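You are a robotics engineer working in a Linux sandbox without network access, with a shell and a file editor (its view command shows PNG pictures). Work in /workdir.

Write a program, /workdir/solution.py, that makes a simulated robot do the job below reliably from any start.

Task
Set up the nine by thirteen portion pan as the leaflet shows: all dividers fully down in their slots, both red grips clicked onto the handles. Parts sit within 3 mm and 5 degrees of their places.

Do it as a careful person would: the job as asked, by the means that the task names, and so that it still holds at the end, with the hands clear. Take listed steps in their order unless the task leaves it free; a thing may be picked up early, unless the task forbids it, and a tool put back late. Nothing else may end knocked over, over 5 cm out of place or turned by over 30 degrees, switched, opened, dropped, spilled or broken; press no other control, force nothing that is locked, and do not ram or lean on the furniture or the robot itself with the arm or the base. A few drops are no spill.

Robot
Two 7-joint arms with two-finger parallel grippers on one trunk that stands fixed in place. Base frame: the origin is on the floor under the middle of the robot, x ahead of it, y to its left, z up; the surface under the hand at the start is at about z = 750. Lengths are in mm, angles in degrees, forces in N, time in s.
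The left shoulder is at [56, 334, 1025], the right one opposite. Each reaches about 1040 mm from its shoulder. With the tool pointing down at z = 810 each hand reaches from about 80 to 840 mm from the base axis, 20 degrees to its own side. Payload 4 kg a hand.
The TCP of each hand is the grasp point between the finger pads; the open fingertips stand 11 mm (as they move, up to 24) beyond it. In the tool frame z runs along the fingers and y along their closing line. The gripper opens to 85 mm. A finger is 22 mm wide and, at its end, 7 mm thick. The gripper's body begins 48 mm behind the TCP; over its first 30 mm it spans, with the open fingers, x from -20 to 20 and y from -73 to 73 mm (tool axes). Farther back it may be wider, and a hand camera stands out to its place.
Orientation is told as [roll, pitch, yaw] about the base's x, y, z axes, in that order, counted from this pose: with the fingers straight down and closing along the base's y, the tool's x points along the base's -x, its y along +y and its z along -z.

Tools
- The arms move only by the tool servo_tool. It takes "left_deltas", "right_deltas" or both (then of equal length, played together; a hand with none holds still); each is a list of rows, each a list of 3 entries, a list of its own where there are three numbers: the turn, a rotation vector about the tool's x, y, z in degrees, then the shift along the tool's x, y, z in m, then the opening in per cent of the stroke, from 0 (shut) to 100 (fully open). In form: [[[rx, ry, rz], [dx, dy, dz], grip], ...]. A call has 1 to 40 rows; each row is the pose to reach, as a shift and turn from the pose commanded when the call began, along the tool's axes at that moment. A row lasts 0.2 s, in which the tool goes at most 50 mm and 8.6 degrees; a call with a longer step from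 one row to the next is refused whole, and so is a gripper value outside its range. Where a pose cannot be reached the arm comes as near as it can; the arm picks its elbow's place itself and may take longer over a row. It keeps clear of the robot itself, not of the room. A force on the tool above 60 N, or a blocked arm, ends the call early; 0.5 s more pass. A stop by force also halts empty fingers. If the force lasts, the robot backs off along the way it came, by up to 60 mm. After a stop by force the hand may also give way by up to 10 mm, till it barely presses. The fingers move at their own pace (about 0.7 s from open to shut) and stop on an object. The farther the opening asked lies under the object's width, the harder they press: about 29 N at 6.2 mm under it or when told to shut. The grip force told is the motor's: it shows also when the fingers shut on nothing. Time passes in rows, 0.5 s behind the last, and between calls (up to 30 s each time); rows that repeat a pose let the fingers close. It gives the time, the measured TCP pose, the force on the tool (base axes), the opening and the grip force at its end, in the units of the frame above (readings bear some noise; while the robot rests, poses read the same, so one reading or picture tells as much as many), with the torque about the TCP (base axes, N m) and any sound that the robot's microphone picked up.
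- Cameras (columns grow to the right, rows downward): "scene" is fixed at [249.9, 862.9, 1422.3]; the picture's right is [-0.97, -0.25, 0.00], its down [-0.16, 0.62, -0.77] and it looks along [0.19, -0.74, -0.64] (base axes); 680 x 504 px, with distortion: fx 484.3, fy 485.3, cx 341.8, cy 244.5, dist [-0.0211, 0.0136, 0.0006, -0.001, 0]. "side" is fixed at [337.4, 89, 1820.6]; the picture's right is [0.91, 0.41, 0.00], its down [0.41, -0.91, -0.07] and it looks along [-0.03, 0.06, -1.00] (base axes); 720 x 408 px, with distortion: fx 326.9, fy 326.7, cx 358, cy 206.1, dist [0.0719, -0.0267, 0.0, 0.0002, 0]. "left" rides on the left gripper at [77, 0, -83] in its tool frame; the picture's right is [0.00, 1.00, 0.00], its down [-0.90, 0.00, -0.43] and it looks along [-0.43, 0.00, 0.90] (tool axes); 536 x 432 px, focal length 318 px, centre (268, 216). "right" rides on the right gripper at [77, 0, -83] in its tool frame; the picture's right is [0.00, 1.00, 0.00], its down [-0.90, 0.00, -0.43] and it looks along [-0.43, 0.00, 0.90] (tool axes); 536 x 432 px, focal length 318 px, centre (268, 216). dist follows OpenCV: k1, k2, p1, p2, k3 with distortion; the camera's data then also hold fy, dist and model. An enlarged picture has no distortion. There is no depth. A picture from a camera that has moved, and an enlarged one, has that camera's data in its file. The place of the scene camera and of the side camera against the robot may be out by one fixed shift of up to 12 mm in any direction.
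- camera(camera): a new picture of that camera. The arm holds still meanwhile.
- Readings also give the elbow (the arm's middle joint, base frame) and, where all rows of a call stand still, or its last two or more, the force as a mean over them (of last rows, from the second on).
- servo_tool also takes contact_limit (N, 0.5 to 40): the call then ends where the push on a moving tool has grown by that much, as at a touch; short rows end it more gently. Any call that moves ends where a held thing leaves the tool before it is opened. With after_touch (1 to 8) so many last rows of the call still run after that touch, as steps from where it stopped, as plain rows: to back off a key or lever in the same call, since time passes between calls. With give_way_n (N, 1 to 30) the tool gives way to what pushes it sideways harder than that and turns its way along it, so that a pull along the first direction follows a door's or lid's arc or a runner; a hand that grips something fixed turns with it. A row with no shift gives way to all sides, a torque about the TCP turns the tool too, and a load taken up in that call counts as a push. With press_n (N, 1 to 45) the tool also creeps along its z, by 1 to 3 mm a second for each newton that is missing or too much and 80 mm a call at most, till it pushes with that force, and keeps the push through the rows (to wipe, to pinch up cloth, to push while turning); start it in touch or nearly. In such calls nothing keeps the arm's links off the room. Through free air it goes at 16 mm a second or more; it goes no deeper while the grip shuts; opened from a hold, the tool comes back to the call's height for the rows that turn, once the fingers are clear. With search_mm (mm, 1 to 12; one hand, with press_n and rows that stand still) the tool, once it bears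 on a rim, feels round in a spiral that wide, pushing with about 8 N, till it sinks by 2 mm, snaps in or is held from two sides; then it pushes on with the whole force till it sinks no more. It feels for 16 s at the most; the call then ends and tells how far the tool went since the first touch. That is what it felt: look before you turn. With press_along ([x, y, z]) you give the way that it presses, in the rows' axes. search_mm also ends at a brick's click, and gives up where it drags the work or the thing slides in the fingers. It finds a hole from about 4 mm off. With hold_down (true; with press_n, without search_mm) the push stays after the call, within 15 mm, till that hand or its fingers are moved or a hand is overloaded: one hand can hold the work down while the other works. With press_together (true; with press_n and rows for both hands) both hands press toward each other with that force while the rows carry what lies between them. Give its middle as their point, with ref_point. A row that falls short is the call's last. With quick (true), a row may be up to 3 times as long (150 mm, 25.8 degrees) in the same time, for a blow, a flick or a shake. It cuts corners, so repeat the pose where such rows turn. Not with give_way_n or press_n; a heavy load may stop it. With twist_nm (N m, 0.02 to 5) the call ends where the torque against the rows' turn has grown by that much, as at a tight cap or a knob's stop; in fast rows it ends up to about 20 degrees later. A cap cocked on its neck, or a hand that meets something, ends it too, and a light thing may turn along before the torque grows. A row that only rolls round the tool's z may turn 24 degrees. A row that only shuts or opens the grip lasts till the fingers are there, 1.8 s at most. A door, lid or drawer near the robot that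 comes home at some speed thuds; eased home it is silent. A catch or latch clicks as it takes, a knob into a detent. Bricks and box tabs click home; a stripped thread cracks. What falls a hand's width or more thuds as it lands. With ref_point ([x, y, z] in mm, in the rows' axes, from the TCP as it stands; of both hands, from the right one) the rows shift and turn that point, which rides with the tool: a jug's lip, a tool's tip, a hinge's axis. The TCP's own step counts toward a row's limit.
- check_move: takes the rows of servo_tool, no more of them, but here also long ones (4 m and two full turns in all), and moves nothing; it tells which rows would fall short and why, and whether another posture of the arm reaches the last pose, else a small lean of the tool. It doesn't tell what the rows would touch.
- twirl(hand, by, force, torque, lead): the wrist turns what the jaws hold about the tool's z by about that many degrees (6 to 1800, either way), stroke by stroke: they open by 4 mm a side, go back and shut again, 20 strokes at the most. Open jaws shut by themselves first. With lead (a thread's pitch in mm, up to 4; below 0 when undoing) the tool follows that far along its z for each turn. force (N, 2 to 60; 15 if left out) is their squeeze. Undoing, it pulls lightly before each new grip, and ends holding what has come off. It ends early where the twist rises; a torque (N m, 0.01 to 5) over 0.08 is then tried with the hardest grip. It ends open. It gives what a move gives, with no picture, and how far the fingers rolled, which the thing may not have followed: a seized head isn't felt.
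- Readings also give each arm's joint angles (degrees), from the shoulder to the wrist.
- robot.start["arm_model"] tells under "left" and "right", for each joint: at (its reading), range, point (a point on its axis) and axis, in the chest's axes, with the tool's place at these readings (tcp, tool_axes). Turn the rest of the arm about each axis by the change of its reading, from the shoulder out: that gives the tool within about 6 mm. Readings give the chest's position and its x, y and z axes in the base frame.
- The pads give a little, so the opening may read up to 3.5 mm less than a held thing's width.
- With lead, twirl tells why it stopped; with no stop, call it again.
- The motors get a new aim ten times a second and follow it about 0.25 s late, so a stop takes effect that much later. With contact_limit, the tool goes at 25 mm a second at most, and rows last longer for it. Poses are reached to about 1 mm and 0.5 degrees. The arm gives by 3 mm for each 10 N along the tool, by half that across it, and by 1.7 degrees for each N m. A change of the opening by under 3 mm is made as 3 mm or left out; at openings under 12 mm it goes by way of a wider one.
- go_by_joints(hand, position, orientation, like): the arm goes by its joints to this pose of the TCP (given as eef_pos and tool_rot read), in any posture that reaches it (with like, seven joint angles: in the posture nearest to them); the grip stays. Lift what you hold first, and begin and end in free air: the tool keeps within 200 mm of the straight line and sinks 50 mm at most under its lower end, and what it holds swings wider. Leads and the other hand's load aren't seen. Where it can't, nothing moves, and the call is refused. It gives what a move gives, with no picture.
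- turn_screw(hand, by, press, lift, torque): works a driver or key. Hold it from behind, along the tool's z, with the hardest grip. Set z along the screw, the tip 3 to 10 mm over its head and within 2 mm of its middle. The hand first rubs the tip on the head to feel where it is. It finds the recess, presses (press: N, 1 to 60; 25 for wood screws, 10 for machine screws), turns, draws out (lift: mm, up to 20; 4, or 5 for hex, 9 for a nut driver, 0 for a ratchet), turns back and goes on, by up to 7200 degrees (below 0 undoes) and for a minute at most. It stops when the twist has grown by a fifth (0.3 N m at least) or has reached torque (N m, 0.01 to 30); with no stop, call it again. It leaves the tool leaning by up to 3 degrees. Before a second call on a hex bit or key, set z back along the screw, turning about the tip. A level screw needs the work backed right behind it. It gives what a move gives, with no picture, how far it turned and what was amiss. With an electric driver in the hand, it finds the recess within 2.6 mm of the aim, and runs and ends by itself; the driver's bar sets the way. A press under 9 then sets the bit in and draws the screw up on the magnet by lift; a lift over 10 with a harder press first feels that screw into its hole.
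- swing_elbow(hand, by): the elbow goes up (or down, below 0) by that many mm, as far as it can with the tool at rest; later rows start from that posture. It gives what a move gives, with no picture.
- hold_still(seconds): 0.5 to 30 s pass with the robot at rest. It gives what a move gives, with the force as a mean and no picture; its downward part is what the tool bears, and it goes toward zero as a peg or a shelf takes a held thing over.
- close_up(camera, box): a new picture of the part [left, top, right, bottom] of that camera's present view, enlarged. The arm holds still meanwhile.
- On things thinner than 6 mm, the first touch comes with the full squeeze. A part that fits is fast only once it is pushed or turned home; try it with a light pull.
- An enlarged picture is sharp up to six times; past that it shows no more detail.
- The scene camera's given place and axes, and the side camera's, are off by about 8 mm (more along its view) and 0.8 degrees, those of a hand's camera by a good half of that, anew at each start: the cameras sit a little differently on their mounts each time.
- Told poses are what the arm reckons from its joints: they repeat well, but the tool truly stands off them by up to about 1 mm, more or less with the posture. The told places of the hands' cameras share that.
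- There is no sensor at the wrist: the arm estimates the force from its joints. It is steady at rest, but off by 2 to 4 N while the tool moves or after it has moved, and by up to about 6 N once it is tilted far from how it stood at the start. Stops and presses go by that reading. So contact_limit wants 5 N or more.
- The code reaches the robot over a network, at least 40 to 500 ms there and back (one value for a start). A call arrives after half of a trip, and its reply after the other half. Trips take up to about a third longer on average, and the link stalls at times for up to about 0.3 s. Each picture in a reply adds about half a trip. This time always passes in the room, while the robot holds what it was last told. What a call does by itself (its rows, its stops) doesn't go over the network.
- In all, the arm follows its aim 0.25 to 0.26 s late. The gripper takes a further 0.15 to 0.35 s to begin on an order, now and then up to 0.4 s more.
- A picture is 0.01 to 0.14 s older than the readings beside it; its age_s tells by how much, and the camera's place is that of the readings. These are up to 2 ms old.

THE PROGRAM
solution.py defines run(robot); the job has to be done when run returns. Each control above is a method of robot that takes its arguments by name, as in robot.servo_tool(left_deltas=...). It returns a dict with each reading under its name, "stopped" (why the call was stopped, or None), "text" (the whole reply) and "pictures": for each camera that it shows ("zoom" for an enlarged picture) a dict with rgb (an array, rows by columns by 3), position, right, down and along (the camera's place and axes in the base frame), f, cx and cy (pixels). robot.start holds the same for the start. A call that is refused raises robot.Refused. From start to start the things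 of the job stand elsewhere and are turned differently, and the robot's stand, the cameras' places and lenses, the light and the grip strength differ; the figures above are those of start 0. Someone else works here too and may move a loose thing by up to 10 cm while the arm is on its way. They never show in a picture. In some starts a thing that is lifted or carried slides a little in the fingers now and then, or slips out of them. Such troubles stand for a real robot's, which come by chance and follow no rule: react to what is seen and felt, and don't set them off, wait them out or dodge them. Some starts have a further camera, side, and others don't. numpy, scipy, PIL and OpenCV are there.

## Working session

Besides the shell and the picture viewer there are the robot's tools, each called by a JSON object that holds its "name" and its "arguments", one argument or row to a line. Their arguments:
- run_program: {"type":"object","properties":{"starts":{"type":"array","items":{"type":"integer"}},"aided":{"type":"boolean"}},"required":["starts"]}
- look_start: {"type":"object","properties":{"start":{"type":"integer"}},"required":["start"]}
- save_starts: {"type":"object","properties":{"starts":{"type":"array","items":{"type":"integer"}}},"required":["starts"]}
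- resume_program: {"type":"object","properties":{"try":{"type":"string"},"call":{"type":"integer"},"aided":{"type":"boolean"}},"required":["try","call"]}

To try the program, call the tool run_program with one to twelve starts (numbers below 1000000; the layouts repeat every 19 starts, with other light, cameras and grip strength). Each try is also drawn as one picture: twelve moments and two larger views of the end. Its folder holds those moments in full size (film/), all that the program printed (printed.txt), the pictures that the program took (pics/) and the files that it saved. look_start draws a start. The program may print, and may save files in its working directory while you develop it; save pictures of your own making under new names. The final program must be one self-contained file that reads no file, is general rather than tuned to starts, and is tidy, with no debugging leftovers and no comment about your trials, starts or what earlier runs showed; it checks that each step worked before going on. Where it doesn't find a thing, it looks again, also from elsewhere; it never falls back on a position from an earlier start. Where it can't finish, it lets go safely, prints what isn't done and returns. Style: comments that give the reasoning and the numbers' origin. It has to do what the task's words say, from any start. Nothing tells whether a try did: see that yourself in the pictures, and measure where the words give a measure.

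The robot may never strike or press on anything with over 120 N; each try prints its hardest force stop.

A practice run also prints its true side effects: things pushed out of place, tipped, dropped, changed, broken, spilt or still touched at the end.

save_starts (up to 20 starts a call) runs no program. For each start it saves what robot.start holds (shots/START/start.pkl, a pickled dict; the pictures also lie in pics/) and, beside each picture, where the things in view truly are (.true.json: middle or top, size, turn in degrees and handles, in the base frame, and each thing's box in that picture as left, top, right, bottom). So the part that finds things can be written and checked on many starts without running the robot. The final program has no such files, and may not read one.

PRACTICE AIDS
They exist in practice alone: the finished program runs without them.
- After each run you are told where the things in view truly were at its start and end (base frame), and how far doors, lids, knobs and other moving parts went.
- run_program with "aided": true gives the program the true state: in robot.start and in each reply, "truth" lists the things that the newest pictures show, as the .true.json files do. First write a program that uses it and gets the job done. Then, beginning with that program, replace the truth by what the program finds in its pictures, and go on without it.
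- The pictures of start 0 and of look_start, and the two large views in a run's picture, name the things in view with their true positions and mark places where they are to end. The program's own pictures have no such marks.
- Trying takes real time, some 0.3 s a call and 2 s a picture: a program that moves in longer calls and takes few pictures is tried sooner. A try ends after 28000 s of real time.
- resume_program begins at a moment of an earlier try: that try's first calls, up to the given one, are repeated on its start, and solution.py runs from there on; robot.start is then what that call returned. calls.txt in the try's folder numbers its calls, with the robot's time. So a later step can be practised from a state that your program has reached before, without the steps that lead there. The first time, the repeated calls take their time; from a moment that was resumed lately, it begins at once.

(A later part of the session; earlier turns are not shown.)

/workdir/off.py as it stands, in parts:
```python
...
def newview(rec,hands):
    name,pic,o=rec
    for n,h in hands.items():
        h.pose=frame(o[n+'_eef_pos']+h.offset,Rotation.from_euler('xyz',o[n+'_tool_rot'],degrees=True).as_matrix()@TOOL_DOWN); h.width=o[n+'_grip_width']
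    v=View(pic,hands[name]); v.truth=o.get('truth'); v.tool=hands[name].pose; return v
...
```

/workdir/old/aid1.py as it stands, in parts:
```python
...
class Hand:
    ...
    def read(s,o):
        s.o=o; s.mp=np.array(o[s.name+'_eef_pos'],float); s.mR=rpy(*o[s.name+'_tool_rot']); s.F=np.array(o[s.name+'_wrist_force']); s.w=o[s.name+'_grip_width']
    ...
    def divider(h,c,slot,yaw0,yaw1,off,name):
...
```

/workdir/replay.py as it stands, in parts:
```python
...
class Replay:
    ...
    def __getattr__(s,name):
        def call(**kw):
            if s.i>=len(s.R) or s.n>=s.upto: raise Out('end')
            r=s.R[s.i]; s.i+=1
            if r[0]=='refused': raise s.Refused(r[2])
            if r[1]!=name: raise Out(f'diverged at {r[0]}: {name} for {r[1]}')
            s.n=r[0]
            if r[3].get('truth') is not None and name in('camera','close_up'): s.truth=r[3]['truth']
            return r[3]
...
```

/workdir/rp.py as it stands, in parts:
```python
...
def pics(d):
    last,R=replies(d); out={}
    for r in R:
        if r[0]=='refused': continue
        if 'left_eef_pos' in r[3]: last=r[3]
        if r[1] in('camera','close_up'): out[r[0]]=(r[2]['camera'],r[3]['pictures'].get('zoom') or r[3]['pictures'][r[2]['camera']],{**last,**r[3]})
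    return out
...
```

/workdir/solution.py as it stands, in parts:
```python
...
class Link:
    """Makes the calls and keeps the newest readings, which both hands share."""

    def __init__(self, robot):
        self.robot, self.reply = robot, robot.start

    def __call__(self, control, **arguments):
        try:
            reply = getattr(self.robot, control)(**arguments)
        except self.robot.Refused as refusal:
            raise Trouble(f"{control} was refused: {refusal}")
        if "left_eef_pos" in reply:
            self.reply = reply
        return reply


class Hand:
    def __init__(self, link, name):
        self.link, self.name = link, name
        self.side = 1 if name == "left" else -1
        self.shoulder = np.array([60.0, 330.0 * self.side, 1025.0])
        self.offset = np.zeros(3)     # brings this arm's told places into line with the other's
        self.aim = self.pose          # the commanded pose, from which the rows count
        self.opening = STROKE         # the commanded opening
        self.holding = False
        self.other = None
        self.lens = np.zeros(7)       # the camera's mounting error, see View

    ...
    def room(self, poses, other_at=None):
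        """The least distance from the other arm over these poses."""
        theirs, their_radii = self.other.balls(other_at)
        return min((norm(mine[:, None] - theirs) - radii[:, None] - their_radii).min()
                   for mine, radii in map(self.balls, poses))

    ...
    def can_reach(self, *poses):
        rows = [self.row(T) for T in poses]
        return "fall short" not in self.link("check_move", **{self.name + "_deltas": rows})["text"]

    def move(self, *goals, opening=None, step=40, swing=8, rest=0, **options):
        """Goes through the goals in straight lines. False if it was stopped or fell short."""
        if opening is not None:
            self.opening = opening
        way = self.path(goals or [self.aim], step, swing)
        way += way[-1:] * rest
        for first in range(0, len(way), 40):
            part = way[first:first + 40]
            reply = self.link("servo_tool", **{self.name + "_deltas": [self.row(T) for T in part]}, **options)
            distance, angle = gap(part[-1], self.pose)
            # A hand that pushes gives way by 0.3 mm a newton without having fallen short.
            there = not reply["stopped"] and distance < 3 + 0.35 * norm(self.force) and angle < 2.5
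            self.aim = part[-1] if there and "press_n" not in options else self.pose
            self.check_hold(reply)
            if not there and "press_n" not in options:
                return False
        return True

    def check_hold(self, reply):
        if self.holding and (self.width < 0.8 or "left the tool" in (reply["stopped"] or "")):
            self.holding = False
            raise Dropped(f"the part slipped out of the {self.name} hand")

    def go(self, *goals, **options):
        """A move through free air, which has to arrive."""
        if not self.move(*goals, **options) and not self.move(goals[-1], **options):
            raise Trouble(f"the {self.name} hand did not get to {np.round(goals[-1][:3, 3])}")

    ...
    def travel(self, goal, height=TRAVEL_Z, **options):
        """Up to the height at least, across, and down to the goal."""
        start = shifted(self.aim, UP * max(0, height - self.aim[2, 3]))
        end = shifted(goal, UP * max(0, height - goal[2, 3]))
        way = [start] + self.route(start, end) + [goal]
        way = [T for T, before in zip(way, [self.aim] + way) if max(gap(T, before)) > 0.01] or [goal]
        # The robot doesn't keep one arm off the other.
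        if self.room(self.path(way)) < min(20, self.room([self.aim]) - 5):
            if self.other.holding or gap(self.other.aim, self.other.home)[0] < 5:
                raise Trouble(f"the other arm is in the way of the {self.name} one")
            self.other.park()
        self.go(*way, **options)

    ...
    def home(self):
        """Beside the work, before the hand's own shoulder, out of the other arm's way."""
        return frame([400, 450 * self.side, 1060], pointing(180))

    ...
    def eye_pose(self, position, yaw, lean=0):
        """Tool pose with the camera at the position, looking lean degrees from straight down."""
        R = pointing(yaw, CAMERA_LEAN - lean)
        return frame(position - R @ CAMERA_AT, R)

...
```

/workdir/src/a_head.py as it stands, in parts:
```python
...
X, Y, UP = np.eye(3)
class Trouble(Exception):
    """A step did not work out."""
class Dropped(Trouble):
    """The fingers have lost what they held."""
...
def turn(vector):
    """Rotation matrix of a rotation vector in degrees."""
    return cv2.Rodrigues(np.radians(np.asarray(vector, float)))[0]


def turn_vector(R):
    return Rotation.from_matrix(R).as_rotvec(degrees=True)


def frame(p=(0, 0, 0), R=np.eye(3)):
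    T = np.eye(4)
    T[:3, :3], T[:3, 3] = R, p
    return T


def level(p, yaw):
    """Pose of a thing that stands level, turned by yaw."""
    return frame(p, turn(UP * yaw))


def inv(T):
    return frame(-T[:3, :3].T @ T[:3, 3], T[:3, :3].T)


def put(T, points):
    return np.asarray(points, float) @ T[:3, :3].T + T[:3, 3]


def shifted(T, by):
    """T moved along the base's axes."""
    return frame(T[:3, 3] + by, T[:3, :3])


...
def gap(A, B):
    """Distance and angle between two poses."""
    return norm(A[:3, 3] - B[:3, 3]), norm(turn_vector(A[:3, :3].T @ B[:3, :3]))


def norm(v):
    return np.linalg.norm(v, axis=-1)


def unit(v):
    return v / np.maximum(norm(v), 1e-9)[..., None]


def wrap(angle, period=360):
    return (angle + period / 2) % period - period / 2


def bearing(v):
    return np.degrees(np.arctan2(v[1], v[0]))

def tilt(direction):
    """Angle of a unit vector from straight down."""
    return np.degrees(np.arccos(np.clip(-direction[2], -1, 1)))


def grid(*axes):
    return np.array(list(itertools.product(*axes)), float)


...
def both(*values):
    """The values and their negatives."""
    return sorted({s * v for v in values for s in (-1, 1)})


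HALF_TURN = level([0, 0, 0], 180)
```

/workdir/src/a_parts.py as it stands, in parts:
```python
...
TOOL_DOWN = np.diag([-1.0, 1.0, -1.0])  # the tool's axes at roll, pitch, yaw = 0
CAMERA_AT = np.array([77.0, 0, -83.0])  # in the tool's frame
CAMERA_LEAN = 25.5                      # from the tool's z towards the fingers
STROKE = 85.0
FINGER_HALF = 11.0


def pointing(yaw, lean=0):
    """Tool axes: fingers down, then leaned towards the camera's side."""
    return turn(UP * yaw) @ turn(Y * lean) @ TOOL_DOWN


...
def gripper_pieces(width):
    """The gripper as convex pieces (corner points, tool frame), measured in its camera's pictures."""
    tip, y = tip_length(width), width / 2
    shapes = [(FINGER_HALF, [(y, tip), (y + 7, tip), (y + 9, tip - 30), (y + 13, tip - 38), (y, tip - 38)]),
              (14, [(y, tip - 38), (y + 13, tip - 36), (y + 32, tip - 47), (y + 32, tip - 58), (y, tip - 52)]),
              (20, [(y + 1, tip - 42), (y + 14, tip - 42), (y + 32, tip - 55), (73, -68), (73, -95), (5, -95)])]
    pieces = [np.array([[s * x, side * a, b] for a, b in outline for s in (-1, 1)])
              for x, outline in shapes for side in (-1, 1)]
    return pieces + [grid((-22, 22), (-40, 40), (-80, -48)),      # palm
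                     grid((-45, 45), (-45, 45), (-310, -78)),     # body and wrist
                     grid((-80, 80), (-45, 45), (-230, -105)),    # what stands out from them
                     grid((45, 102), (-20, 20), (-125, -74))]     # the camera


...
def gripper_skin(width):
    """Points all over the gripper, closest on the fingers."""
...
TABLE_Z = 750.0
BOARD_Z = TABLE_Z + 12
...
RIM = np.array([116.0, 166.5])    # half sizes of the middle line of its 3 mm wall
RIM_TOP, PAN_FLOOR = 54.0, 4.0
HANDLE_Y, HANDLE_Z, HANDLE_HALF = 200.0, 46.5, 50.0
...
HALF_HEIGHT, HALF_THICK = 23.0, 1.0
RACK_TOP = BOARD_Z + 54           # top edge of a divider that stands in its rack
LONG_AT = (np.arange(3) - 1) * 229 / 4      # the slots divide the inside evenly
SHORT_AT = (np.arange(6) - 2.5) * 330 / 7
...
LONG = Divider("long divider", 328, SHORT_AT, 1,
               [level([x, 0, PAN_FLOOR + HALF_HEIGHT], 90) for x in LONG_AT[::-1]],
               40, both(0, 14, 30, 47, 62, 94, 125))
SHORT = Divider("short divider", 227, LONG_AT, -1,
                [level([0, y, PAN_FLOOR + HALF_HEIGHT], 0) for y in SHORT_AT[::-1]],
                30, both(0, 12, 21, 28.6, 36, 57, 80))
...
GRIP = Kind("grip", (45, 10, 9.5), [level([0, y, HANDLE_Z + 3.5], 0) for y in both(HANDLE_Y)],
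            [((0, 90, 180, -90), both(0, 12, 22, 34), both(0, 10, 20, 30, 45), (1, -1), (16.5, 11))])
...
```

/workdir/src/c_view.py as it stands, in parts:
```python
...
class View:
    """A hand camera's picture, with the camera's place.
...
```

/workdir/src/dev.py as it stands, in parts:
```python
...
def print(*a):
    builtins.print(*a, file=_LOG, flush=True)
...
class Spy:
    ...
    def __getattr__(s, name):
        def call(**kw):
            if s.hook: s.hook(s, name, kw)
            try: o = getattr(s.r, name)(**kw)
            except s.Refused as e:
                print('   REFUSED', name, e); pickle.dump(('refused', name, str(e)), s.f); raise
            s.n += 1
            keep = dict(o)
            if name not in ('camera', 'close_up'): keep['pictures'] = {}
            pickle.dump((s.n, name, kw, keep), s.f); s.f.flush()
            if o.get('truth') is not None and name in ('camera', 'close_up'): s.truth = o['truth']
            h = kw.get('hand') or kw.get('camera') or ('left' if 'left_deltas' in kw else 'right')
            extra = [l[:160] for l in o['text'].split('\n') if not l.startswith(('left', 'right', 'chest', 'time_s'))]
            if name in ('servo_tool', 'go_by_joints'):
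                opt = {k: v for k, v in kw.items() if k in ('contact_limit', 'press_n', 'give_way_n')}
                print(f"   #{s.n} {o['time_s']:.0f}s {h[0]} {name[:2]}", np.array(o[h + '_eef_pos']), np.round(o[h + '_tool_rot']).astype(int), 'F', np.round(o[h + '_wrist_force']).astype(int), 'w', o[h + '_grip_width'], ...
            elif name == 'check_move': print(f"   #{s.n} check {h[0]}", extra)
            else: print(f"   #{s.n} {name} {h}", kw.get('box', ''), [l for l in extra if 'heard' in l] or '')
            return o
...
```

View /workdir/v/a.png

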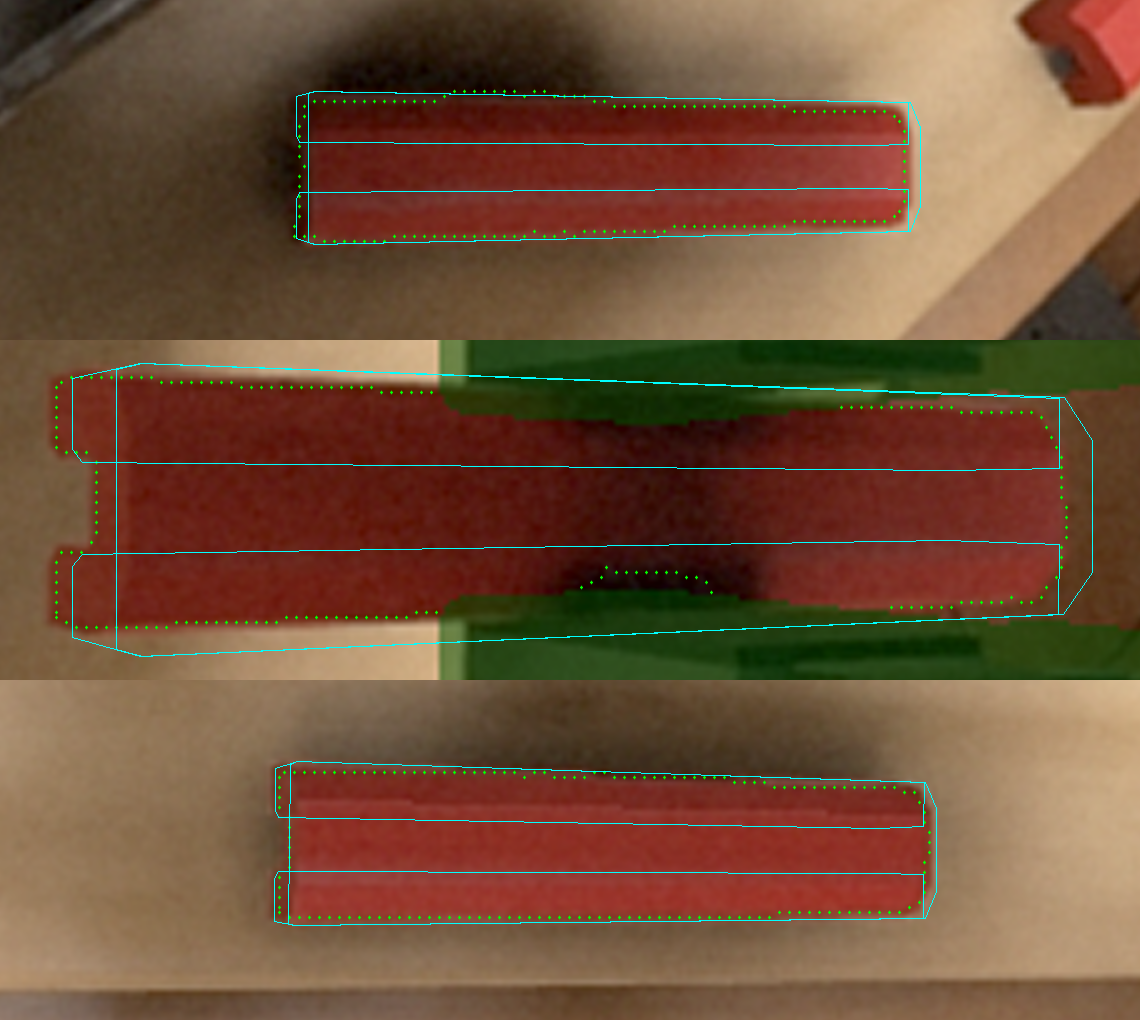

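```bash
cd /workdir; grep -h -m2 -i "heard" runs/005_start13/log.txt runs/008_start0/log.txt | cut -c100-330; grep -h -i -E "left the" runs/008_start0/log.txt | cut -c100-400
cat > src/b_motion.py <<'E'


# ---------------------------------------------------------------- the arms

WRIST_BACK = 310.0                # from the TCP back to the wrist's middle (arm_model)
UPPER_ARM, FOREARM = 421.0, 314.0
SPAN = (275.0, 705.0)             # shoulder to wrist that the elbow's range allows with ease
CARRY_Z = RACK_TOP + 25           # a load passes over all the parts, even if it sags in the fingers
TRAVEL_Z = RACK_TOP + 90          # empty fingers also pass over a part that lies askew
# Balls that enclose hand and wrist: x, y, z in the tool's frame, and radius.
HAND_BALLS = np.array([[0, 32, -5, 28], [0, -32, -5, 28], [0, 48, -65, 32], [0, -48, -65, 32], [77, 0, -95, 32],
                       [0, 0, -120, 62], [0, 0, -180, 70], [0, 0, -245, 55], [0, 0, -310, 55]], float)
HAND_CORNERS = np.concatenate(gripper_pieces(20))


def backed(T, by):
    """The tool's pose, drawn back along its fingers."""
    return T @ frame([0, 0, -by])


class Link:
    """Makes the calls and keeps the newest readings, which both hands share."""

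    def __init__(self, robot):
        self.robot, self.reply = robot, robot.start
        self.clicks = 0

    def __call__(self, control, **arguments):
        try:
            reply = getattr(self.robot, control)(**arguments)
        except self.robot.Refused as refusal:
            raise Trouble(f"{control} was refused: {refusal}")
        if "left_eef_pos" in reply:
            self.reply = reply
        self.clicks += any("heard" in line and ("snap" in line or "click" in line)
                           for line in reply["text"].splitlines())
        return reply


class Hand:
    def __init__(self, link, name):
        self.link, self.name = link, name
        self.side = 1 if name == "left" else -1
        self.shoulder = np.array([60.0, 330.0 * self.side, 1025.0])
        # Beside the work, before the hand's own shoulder, out of the other arm's way.
        self.home = frame([450, 450 * self.side, 1060], pointing(180))
        self.other = None
        self.offset = np.zeros(3)     # brings this arm's told places into line with the other's
        self.lens = np.zeros(7)       # the camera's mounting error, see View
        self.aim = self.pose          # the commanded pose, from which the rows count
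        self.opening = STROKE         # the commanded opening
        self.load = None              # the kind of part in the fingers,
        self.hold = None              # how they hold it,
        self.held = None              # and its pose in the tool's frame

    def reading(self, name):
        return self.link.reply[f"{self.name}_{name}"]

    @property
    def pose(self):
        R = Rotation.from_euler("xyz", self.reading("tool_rot"), degrees=True).as_matrix()
        return frame(self.reading("eef_pos") + self.offset, R @ TOOL_DOWN)

    @property
    def width(self):
        return self.reading("grip_width")

    # ---- reach; these take one pose or an array of poses

    def to_wrist(self, T):
        return T[..., :3, 3] - WRIST_BACK * T[..., :3, 2] - self.shoulder

    def to_elbow(self, T):
        """From the shoulder to the elbow, with the elbow up."""
        reach = self.to_wrist(T)
        size = norm(reach)[..., None]
        along = np.minimum((UPPER_ARM ** 2 - FOREARM ** 2 + size ** 2) / (2 * size), UPPER_ARM)
        square = unit(np.cross(np.cross(reach, UP), reach))
        return along * unit(reach) + np.sqrt(UPPER_ARM ** 2 - along ** 2) * square

    def roll(self, T):
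        """About the last joint's angle; its range is +-175."""
        x, z = T[..., :3, 0], T[..., :3, 2]
        upright = x + x[..., 2:] / np.maximum(1 - z[..., 2:], 1e-3) * (z - UP)  # x, once z is swung straight down
        return wrap(180 + self.side * (bearing(self.to_wrist(T)) - bearing(-upright)))

    def strain(self, T):
        """By how much (mm or degrees) the pose is out of easy reach; 0 if it is not."""
        reach, z = self.to_wrist(T), T[..., :3, 2]
        bend = np.degrees(np.arccos(np.clip((unit(reach - self.to_elbow(T)) * z).sum(-1), -1, 1)))
        return np.max([0 * bend, SPAN[0] - norm(reach), norm(reach) - SPAN[1], bend - 108,
                       np.abs(self.roll(T)) - 150 + 0.4 * tilt(z)], 0)

    def balls(self, T=None):
        """Balls that enclose arm and load as they stand, or as they would at T."""
        pose = self.pose if T is None else T
        elbow = np.array(self.reading("elbow")) if T is None else self.shoulder + self.to_elbow(T)
        arm = np.r_[np.linspace(self.shoulder, elbow, 7), np.linspace(elbow, self.shoulder + self.to_wrist(pose), 6)]
        load = put(pose @ self.held, np.linspace(-X, X, 9) * self.load.half) if self.load else np.zeros((0, 3))
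        return (np.r_[put(pose, HAND_BALLS[:, :3]), arm, load],
                np.r_[HAND_BALLS[:, 3], np.full(len(arm), 55), np.full(len(load), 25)])

    def room(self, poses, other_at=None):
        """The least distance from the other arm over these poses."""
        theirs, their_radii = self.other.balls(other_at)
        return min((norm(mine[:, None] - theirs) - radii[:, None] - their_radii).min()
                   for mine, radii in map(self.balls, poses))

    # ---- moves

    def row(self, T):
        step = inv(self.aim) @ T
        return [turn_vector(step[:3, :3]).tolist(), (step[:3, 3] / 1000).tolist(),
                float(np.clip(self.opening / STROKE * 100, 0, 100))]

    def can_reach(self, way):
        rows = [self.row(T) for T in way[::-1][::len(way) // 30 + 1][::-1]]
        return "fall short" not in self.link("check_move", **{self.name + "_deltas": rows})["text"]

    def move(self, *goals, opening=None, step=40, swing=8, rest=0, **options):
        """Goes through the goals in straight lines. False if it was stopped or fell short."""
        if opening is not None:
            self.opening = opening
        way = path([self.aim, *(goals or [self.aim])], step, swing)
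        way += way[-1:] * rest
        for first in range(0, len(way), 40):
            part = way[first:first + 40]
            reply = self.link("servo_tool", **{self.name + "_deltas": [self.row(T) for T in part]}, **options)
            distance, angle = gap(part[-1], self.pose)
            # A hand that pushes gives way by 0.3 mm a newton without having fallen short.
            there = not reply["stopped"] and distance < 3 + 0.35 * norm(self.reading("wrist_force")) and angle < 2.5
            self.aim = part[-1] if there and "press_n" not in options else self.pose
            if self.load and (self.width < 0.4 * self.hold.width or "left the tool" in reply["text"]):
                name, self.load = self.load.name, None
                raise Dropped(f"a {name} slipped out of the {self.name} hand")
            if not there and "press_n" not in options:
                return False
        return True

    def go(self, *goals, **options):
        """A move through free air, which has to arrive."""
        if not self.move(*goals, **options):
            raise Trouble(f"the {self.name} hand did not get to {np.round(goals[-1][:3, 3])}")

    def raised(self, T):
        """T, lifted till hand and load are clear of all that stands on the board."""
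        corners = np.r_[HAND_CORNERS, put(self.held, self.load.corners)] if self.load else HAND_CORNERS
        return shifted(T, UP * max(0, (CARRY_Z if self.load else TRAVEL_Z) - put(T, corners)[:, 2].min()))

    def way_to(self, goal):
        """Up, across and down to the goal, with the wrist's roll inside its range."""
        stops = [self.raised(self.aim), self.raised(goal)]
        rolls = self.roll(np.array(stops[:1] + path(stops, 60, 20)))
        if np.abs(np.diff(rolls)).max() > 180:
            # The short way round crosses the joint's stop: go through the middle of its range.
            middle = (stops[0][:3, 3] + stops[1][:3, 3]) / 2
            ahead = bearing(middle - self.shoulder) + 180
            stops[1:1] = [frame(middle, pointing(ahead - self.side * 0.4 * roll)) for roll in rolls[[0, -1]]]
        way = [self.raised(T) for T in stops[:1] + path(stops, 29, 5.9)] + [goal]
        return [T for T, before in zip(way, [self.aim] + way) if max(gap(T, before)) > 0.01] or [goal]

    def travel(self, goal, **options):
        if self.wound and not self.load:
            self.park()
        way = self.way_to(goal)
        # The robot doesn't keep one arm off the other.
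        if self.room(way) < min(20, self.room([self.aim]) - 5):
            if self.other.load or self.other.parked:
                raise Trouble(f"the other arm is in the way of the {self.name} one")
            self.other.park()
        self.go(*way, **options)

    @property
    def wound(self):
        """Close to the shoulder the first and third joints wind against each other, towards their stops."""
        q = self.reading("joint angles")
        return q[1] < 0 or abs(q[0]) > 100 or abs(q[2]) > 85 or abs(q[4]) > 110

    @property
    def parked(self):
        return gap(self.aim, self.home)[0] < 5

    def park(self):
        if not self.parked:
            way = self.way_to(self.home)
            if self.room(way) < min(20, self.room([self.aim]) - 5):
                # Draw back along the fingers and outwards before turning.
                self.move(self.raised(shifted(backed(self.aim, 40), Y * self.side * 100)))
                way = self.way_to(self.home)
            if self.move(*way) and not self.wound:
                return
        if self.wound or not self.parked:
            self.unwind()

    def unwind(self):
        """Home by the joints, into the plain elbow-up posture for which strain() holds."""
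        like = [-bearing(self.to_wrist(self.home)) * self.side, 15, 0, 90, 0, 75, self.roll(self.home)]
        self.link("go_by_joints", hand=self.name, position=(self.home[:3, 3] - self.offset).tolist(),
                  orientation=[0, 0, 180], like=[float(q) for q in like])
        self.aim = self.home if gap(self.home, self.pose)[0] < 3 else self.pose

    # ---- pictures

    def picture(self):
        return View(self.link("camera", camera=self.name)["pictures"][self.name], self)

    def close_up(self, points):
        """An enlarged picture of these points."""
        local = put(inv(self.pose @ CAMERA), points)
        pixels = PICTURE / 2 + FOCAL * local[:, :2] / np.maximum(local[:, 2:], 1)
        shape = PICTURE / PICTURE[1]
        half = np.clip((np.ptp(pixels, axis=0) / shape).max(), PICTURE[1] / 5, PICTURE[1]) / 2 * shape
        middle = np.clip((pixels.max(0) + pixels.min(0)) / 2, half, PICTURE - half)
        box = [int(v) for v in np.r_[middle - half, middle + half]]
        return View(self.link("close_up", camera=self.name, box=box)["pictures"]["zoom"], self)


def path(stops, step, swing):
    """Poses along straight lines through the stops, at most step mm and swing degrees apart."""
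    poses = []
    for start, goal in zip(stops, stops[1:]):
        distance, angle = gap(start, goal)
        count = int(max(1, np.ceil(distance / step), np.ceil(angle / swing)))
        by = turn_vector(start[:3, :3].T @ goal[:3, :3])
        poses += [frame(start[:3, 3] + (goal[:3, 3] - start[:3, 3]) * k / count,
                        start[:3, :3] @ turn(by * k / count)) for k in range(1, count + 1)]
    return poses


def eye_pose(position, yaw, lean=0):
    """Tool pose with the camera at the position, looking lean degrees from straight down."""
    R = pointing(yaw, CAMERA_LEAN - lean)
    return frame(position - R @ CAMERA[:3, 3], R)
E
python - <<'E'
p='src/a_parts.py'; s=open(p).read()
s=s.replace('''CAMERA_AT = np.array([77.0, 0, -83.0])  # in the tool's frame
CAMERA_LEAN = 25.5                      # from the tool's z towards the fingers
''','''CAMERA_LEAN = 25.5                      # from the tool's z towards the fingers
CAMERA = frame([77, 0, -83], turn(-Y * CAMERA_LEAN) @ turn(UP * 90))  # right, down, along; in the tool's frame
PICTURE, FOCAL = np.array([536.0, 432.0]), 318.0
''')
open(p,'w').write(s)
p='src/a_head.py'; s=open(p).read()
s=s.replace("np.arctan2(v[1], v[0])","np.arctan2(v[..., 1], v[..., 0])").replace("np.clip(-direction[2], -1, 1)","np.clip(-direction[..., 2], -1, 1)")
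open(p,'w').write(s)
E
cat > src/f_plan.py <<'E'


# ---------------------------------------------------------------- where there is room

def block(pose, middle, half):
    """The corners of a box, given in the pose's frame."""
    return put(pose, grid(*[(-v, v) for v in half]) + middle)


def pan_blocks(pan):
    """Floor, walls and the pairs of ribs that make the slots."""
    blocks = [block(pan, [0, 0, PAN_FLOOR / 2], [*RIM, PAN_FLOOR / 2])]
    for s in (-1, 1):
        blocks += [block(pan, [s * RIM[0], 0, RIM_TOP / 2], [1.5, RIM[1], RIM_TOP / 2]),
                   block(pan, [0, s * RIM[1], RIM_TOP / 2], [RIM[0], 1.5, RIM_TOP / 2])]
        blocks += [block(pan, [x, s * (RIM[1] - 4.5), 23], [4.5, 3.5, 23]) for x in LONG_AT]
        blocks += [block(pan, [s * (RIM[0] - 4.5), y, 23], [3.5, 4.5, 23]) for y in SHORT_AT]
    return blocks


def handle_blocks(pan):
    reach = (HANDLE_Y - RIM[1]) / 2
    return ([block(pan, [0, y, HANDLE_Z], [HANDLE_HALF + 3, 3, 3]) for y in both(HANDLE_Y)] +
            [block(pan, [x, y, HANDLE_Z], [3, reach, 3]) for x, y in grid(both(HANDLE_HALF), both(RIM[1] + reach))])


def rack_blocks(kind, last):
    """The rack's 8 mm base and its two rows of posts, from the pose of its outermost divider.

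    last's y axis points along the rack, towards the pan.
    """
    half = (len(kind.slots) - 1) * kind.pitch / 2
    return [block(last, [0, half, -27], [95, half + 15, 4])] + [
        block(last, [x, k * kind.pitch, -20], [6, 7, 11]) for x in both(85) for k in range(len(kind.slots))]


class Ground:
    """How high things stand, on a 1 mm grid in the pan's frame."""

    CORNER, SHAPE = np.array([-450, -650]), (900, 1300)

    def __init__(self, pan, blocks, floor=BOARD_Z):
        self.pan = pan
        height = np.full(self.SHAPE, floor, np.float32)
        for corners in sorted(blocks, key=lambda corners: corners[:, 2].max()):
            cv2.fillConvexPoly(height, cv2.convexHull(self.cells(corners)[:, ::-1].copy()), corners[:, 2].max())
        # The leaflet leans back at 54 degrees, from 150 mm behind the pan's middle at the nearest.
        leaflet = np.minimum(TABLE_Z + 1.37 * (np.arange(self.SHAPE[0]) + self.CORNER[0] - 150), TABLE_Z + 265)
        self.height = np.maximum(height, leaflet[:, None].astype(np.float32))
        self.tight, self.wide = (cv2.dilate(self.height, np.ones((size, size), np.uint8)) for size in (5, 13))

    def cells(self, points):
        cells = np.rint(put(inv(self.pan), points)[..., :2] - self.CORNER)
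        return np.clip(cells, 0, np.array(self.SHAPE) - 1).astype(np.int32)

    def over(self, points, height=None):
        """How high the points are over what is under them."""
        cells = self.cells(points)
        return points[..., 2] - (self.height if height is None else height)[cells[..., 0], cells[..., 1]]

    def risk(self, poses, widths):
        """A cost for the gripper at these poses and openings: 0 with 6 mm to spare, inf with under 2."""
        points = np.concatenate([put(T, gripper_skin(round(width))) for T, width in zip(poses, widths)])
        points = points[points[:, 2] < TABLE_Z + 270]
        if self.over(points, self.tight).min() < 0:
            return np.inf
        return 12.0 * (self.over(points, self.wide).min() < 0)


def apart(first, first_width, second, second_width):
    """The least distance between two grippers, as the second one comes in along its fingers."""
    skin = gripper_skin(round(second_width))
    points = np.concatenate([put(inv(first) @ backed(second, back), skin) for back in (0, 20, 45)])
    return gripper_tree(round(first_width)).query(points, distance_upper_bound=20)[0].min()


@functools.lru_cache(None)
def gripper_tree(width):
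    return cKDTree(gripper_skin(width))


# ---------------------------------------------------------------- choosing a hold

def seat_costs(hand, kind, seat, ground, holds=None):
    """For each hold with which this hand can put the part in: a cost, and the seat (end for end or not)."""
    found = {}
    for hold, end in itertools.product(kind.holds if holds is None else holds, (seat, seat @ HALF_TURN)):
        tool = end @ hold.pose
        if hold.roll == 0 and tilt(tool[:3, 2]) < 31:
            strain = hand.strain(np.array([tool, shifted(tool, UP * 80)])).max()
            if strain < 15:
                cost = (5 * strain + 0.03 * abs(hand.roll(tool)) + 0.3 * abs(hold.lean) + 0.15 * abs(hold.along)
                        + ground.risk([shifted(tool, UP * 1.5)], [hold.opening]))
                if cost < np.inf:
                    found.setdefault(hold, []).append((cost, end))
    return found


def next_hold(tool, width, finals):
    """The cheapest of the final holds that leaves room for a gripper at tool (in the part's frame)."""
    along = (tool[:3, 3] + tool[:3, 2] * 15)[0]
    for hold in sorted(finals, key=lambda hold: min(cost for cost, _ in finals[hold]) - hold.depth):
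        if abs(hold.along - along) > 32 and apart(tool, width + 14, hold.pose, hold.opening + 6) > 9:
            return hold
    return None


class Grasp:
    """A hold, taken skew by some degrees about the part's length; the part rights itself in the fingers."""

    def __init__(self, hand, hold, skew):
        self.hand, self.hold, self.skew = hand, hold, skew
        swing = frame(hold.middle) @ frame(R=turn(X * skew)) @ frame(-hold.middle)
        slant = abs(np.sin(np.radians(skew)))
        # A pinch has to reach down to the lower edge; other holds open wider instead.
        self.pose = backed(swing @ hold.pose, -HALF_HEIGHT * slant * hold.pinch)
        self.opening = hold.opening + hold.depth * slant * (not hold.pinch)


def choose_grasp(hands, kind, part, seat, ground, tried=()):
    """The easiest way to take the part, counting what it then takes to put it in; None if there is none."""
    finals = {hand: seat_costs(hand, kind, seat, ground) for hand in (hands[0], hands[0].other)}
    giver = hands[0].other if hands[0].other.load else None
    upright = wrap(-np.degrees(np.arctan2(part[2, 1], part[2, 2])), 90)  # the skew that sets a tool upright
    skews = both(0, 15, 30, 45) + [upright] * (2 < abs(upright))
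    options = []
    for hand, skew in itertools.product(hands, skews):
        grasps = [Grasp(hand, hold, skew) for hold in kind.holds
                  if (not hold.pinch or abs(skew) < 31) and tilt((part @ hold.pose)[:3, 2]) < 125]
        tools = part @ np.array([grasp.pose for grasp in grasps])
        strains = np.max([hand.strain(T) for T in (tools, backed(tools, 60), frame(UP * 70) @ tools)], 0)
        for grasp, tool, strain, slant in zip(grasps, tools, strains, tilt(tools[:, :3, 2])):
            if strain < 15 and slant < (100 if giver else 65):
                hold = grasp.hold
                cost = (5 * strain + 0.03 * abs(hand.roll(tool)) + 0.005 * slant ** 2 + 0.03 * skew ** 2
                        + (0.8 if hold.pinch else 0.1) * abs(hold.along) + 0.2 * abs(hold.lean) - hold.depth
                        + 25 * sum(gap(tool, before)[0] < 10 and gap(tool, before)[1] < 10 for before in tried))
                ways = [cost + 0.2 * gap(part, end)[1] for cost, end in finals[hand].get(hold, [])]
                options.append((cost + min(ways + [HAND_OVER_COST]), bool(ways), grasp, tool))
    best = (np.inf, None)
    for cost, final, grasp, tool in sorted(options, key=lambda option: option[0]):
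        if cost > best[0]:
            break
        hand, hold = grasp.hand, grasp.hold
        # The tips of a shallow pinch are meant to touch down.
        low = backed(tool, 3) if hold.depth < 3 else tool
        cost += ground.risk([low, low, backed(tool, 25), backed(tool, 60)],
                            [hold.width] + [grasp.opening] * 3)
        if cost < best[0] and giver and apart(giver.pose, giver.width + 14, tool, grasp.opening) < 6:
            continue
        if cost < best[0] and not final and next_hold(hold.pose, hold.width, finals[hand.other]) is None:
            cost += HAND_OVER_COST
        best = min(best, (cost, grasp), key=lambda option: option[0])
    return best[1]


HAND_OVER_COST = 100.0
E
cat > t7.py <<'E'
from off import *
s=pickle.load(open('shots/0/start.pkl','rb'))
class R: start=s
link=Link(R); L,Rr=Hand(link,'left'),Hand(link,'right'); L.other,Rr.other=Rr,L
print([len(gripper_skin(w)) for w in (2,16,56)],[len(k.holds) for k in (LONG,SHORT,GRIP)])
def show(tag,kind,part,seat,blocks,pan):
    t=time.time(); g=choose_grasp([L,Rr],kind,part,seat,Ground(pan,blocks)); h=g and g.hold
    print(tag,g and (g.hand.name,'roll',h.roll,'along',h.along,'lean',h.lean,'depth',h.depth,'skew',round(g.skew),'yaw',round(bearing(-(part@g.pose)[:3,0]))),round(time.time()-t,1))
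for px,py in ((448,162),(645,143),(645,-20),(446,0)):
    pan=level([px,py,762],0); B=pan_blocks(pan)+handle_blocks(pan); LB=[put(pan@s,LONG.corners) for s in LONG.slots]
    show('long',LONG,pan@level([-50,253,31],0),pan@LONG.slots[0],B,pan)
    show('short0',SHORT,pan@level([-108,-250,31],0),pan@SHORT.slots[0],B+LB,pan)
    show('flat long',LONG,pan@level([0,50,55],30)@frame(R=turn(X*90)),pan@LONG.slots[0],B,pan)
    show('flat short',SHORT,pan@level([-30,-50,51],5)@frame(R=turn(X*90)),pan@SHORT.slots[0],B+LB,pan)
    show('grip',GRIP,pan@level([-186,134,9.5],-41),pan@GRIP.slots[1],B+LB,pan)
    show('grip side',GRIP,pan@level([-186,134,10],-41)@frame(R=turn(X*90)),pan@GRIP.slots[1],B+LB,pan)
E
python t7.py
```

```text
.0 35.8 q [-14  52 -25  72  22  61 -14]  ['heard: snap']
.0 35.6 q [ 25  57   0  54   0  68 -25]  ['heard: snap']
 ['stopped in row 16 (left hand): the held thing left the tool; the commanded pose is now the measured one']
[4416, 4412, 4268] [1456, 1456, 1008]Traceback (most recent call last):
  File "/workdir/t7.py", line 11, in <module>
    show('long',LONG,pan@level([-50,253,31],0),pan@LONG.slots[0],B,pan)
    ~~~~^^^^^^^^^^^^^^^^^^^^^^^^^^^^^^^^^^^^^^^^^^^^^^^^^^^^^^^^^^^^^^^
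  File "/workdir/t7.py", line 7, in show
    t=time.time(); g=choose_grasp([L,Rr],kind,part,seat,Ground(pan,blocks)); h=g and g.hold
                     ~~~~~~~~~~~~^^^^^^^^^^^^^^^^^^^^^^^^^^^^^^^^^^^^^^^^^^
  File "f_plan", line 125, in choose_grasp
TypeError: can't multiply sequence by non-int of type 'numpy.bool'
```

```bash
cd /workdir; sed -i 's/skews = both(0, 15, 30, 45) + \[upright\] \* (2 < abs(upright))/skews = both(0, 15, 30, 45) + ([upright] if abs(upright) > 2 else [])/' src/f_plan.py; python t7.py
```

```text
[4416, 4412, 4268] [1456, 1456, 1008]
long ('left', 'roll', 0, 'along', 0, 'lean', 0, 'depth', 25, 'skew', 0, 'yaw', 180) 1.2
short0 ('left', 'roll', 0, 'along', 21, 'lean', 0, 'depth', 25, 'skew', 0, 'yaw', 180) 0.8
flat long ('right', 'roll', 0, 'along', 0, 'lean', 0, 'depth', 25, 'skew', -30, 'yaw', -150) 1.2
flat short ('left', 'roll', -90, 'along', 0, 'lean', 0, 'depth', 11, 'skew', 0, 'yaw', -175) 1.3
grip ('left', 'roll', 0, 'along', 12, 'lean', -10, 'depth', 16.5, 'skew', 0, 'yaw', 139) 0.5
grip side ('right', 'roll', -90, 'along', 0, 'lean', 0, 'depth', 16.5, 'skew', 0, 'yaw', -41) 0.7
long ('left', 'roll', 0, 'along', 0, 'lean', 0, 'depth', 25, 'skew', 0, 'yaw', 180) 0.9
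short0 ('left', 'roll', 0, 'along', 21, 'lean', 0, 'depth', 25, 'skew', 0, 'yaw', 180) 0.7
flat long ('left', 'roll', -90, 'along', 0, 'lean', 0, 'depth', 11, 'skew', 0, 'yaw', -150) 0.9
flat short ('left', 'roll', -90, 'along', 0, 'lean', 0, 'depth', 11, 'skew', 0, 'yaw', -175) 0.8
grip ('left', 'roll', 0, 'along', 0, 'lean', 0, 'depth', 16.5, 'skew', 0, 'yaw', 139) 0.5
grip side ('right', 'roll', -90, 'along', 0, 'lean', 0, 'depth', 11, 'skew', 15, 'yaw', -41) 0.9
long ('left', 'roll', 0, 'along', 0, 'lean', 20, 'depth', 25, 'skew', 0, 'yaw', 180) 0.8
short0 ('right', 'roll', 0, 'along', -28.6, 'lean', 5, 'depth', 25, 'skew', 0, 'yaw', 180) 0.9
flat long ('right', 'roll', 0, 'along', 0, 'lean', 15, 'depth', 25, 'skew', -30, 'yaw', -163) 0.8
flat short ('right', 'roll', -90, 'along', 0, 'lean', 0, 'depth', 11, 'skew', 0, 'yaw', -175) 1.0
grip ('left', 'roll', 0, 'along', 0, 'lean', 0, 'depth', 16.5, 'skew', 0, 'yaw', 139) 0.5
grip side ('left', 'roll', -90, 'along', 0, 'lean', 0, 'depth', 16.5, 'skew', 0, 'yaw', 139) 0.6
long ('left', 'roll', 0, 'along', 0, 'lean', 0, 'depth', 25, 'skew', 0, 'yaw', 180) 1.4
short0 ('right', 'roll', 0, 'along', 21, 'lean', 0, 'depth', 25, 'skew', 0, 'yaw', 180) 1.2
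flat long ('right', 'roll', 0, 'along', 0, 'lean', 0, 'depth', 25, 'skew', -30, 'yaw', -150) 1.2
flat short ('right', 'roll', -90, 'along', 0, 'lean', 0, 'depth', 11, 'skew', 0, 'yaw', -175) 1.3
grip ('left', 'roll', 0, 'along', 0, 'lean', 0, 'depth', 16.5, 'skew', 0, 'yaw', 139) 0.7
grip side ('left', 'roll', -90, 'along', 0, 'lean', 0, 'depth', 16.5, 'skew', 0, 'yaw', 139) 0.8
```

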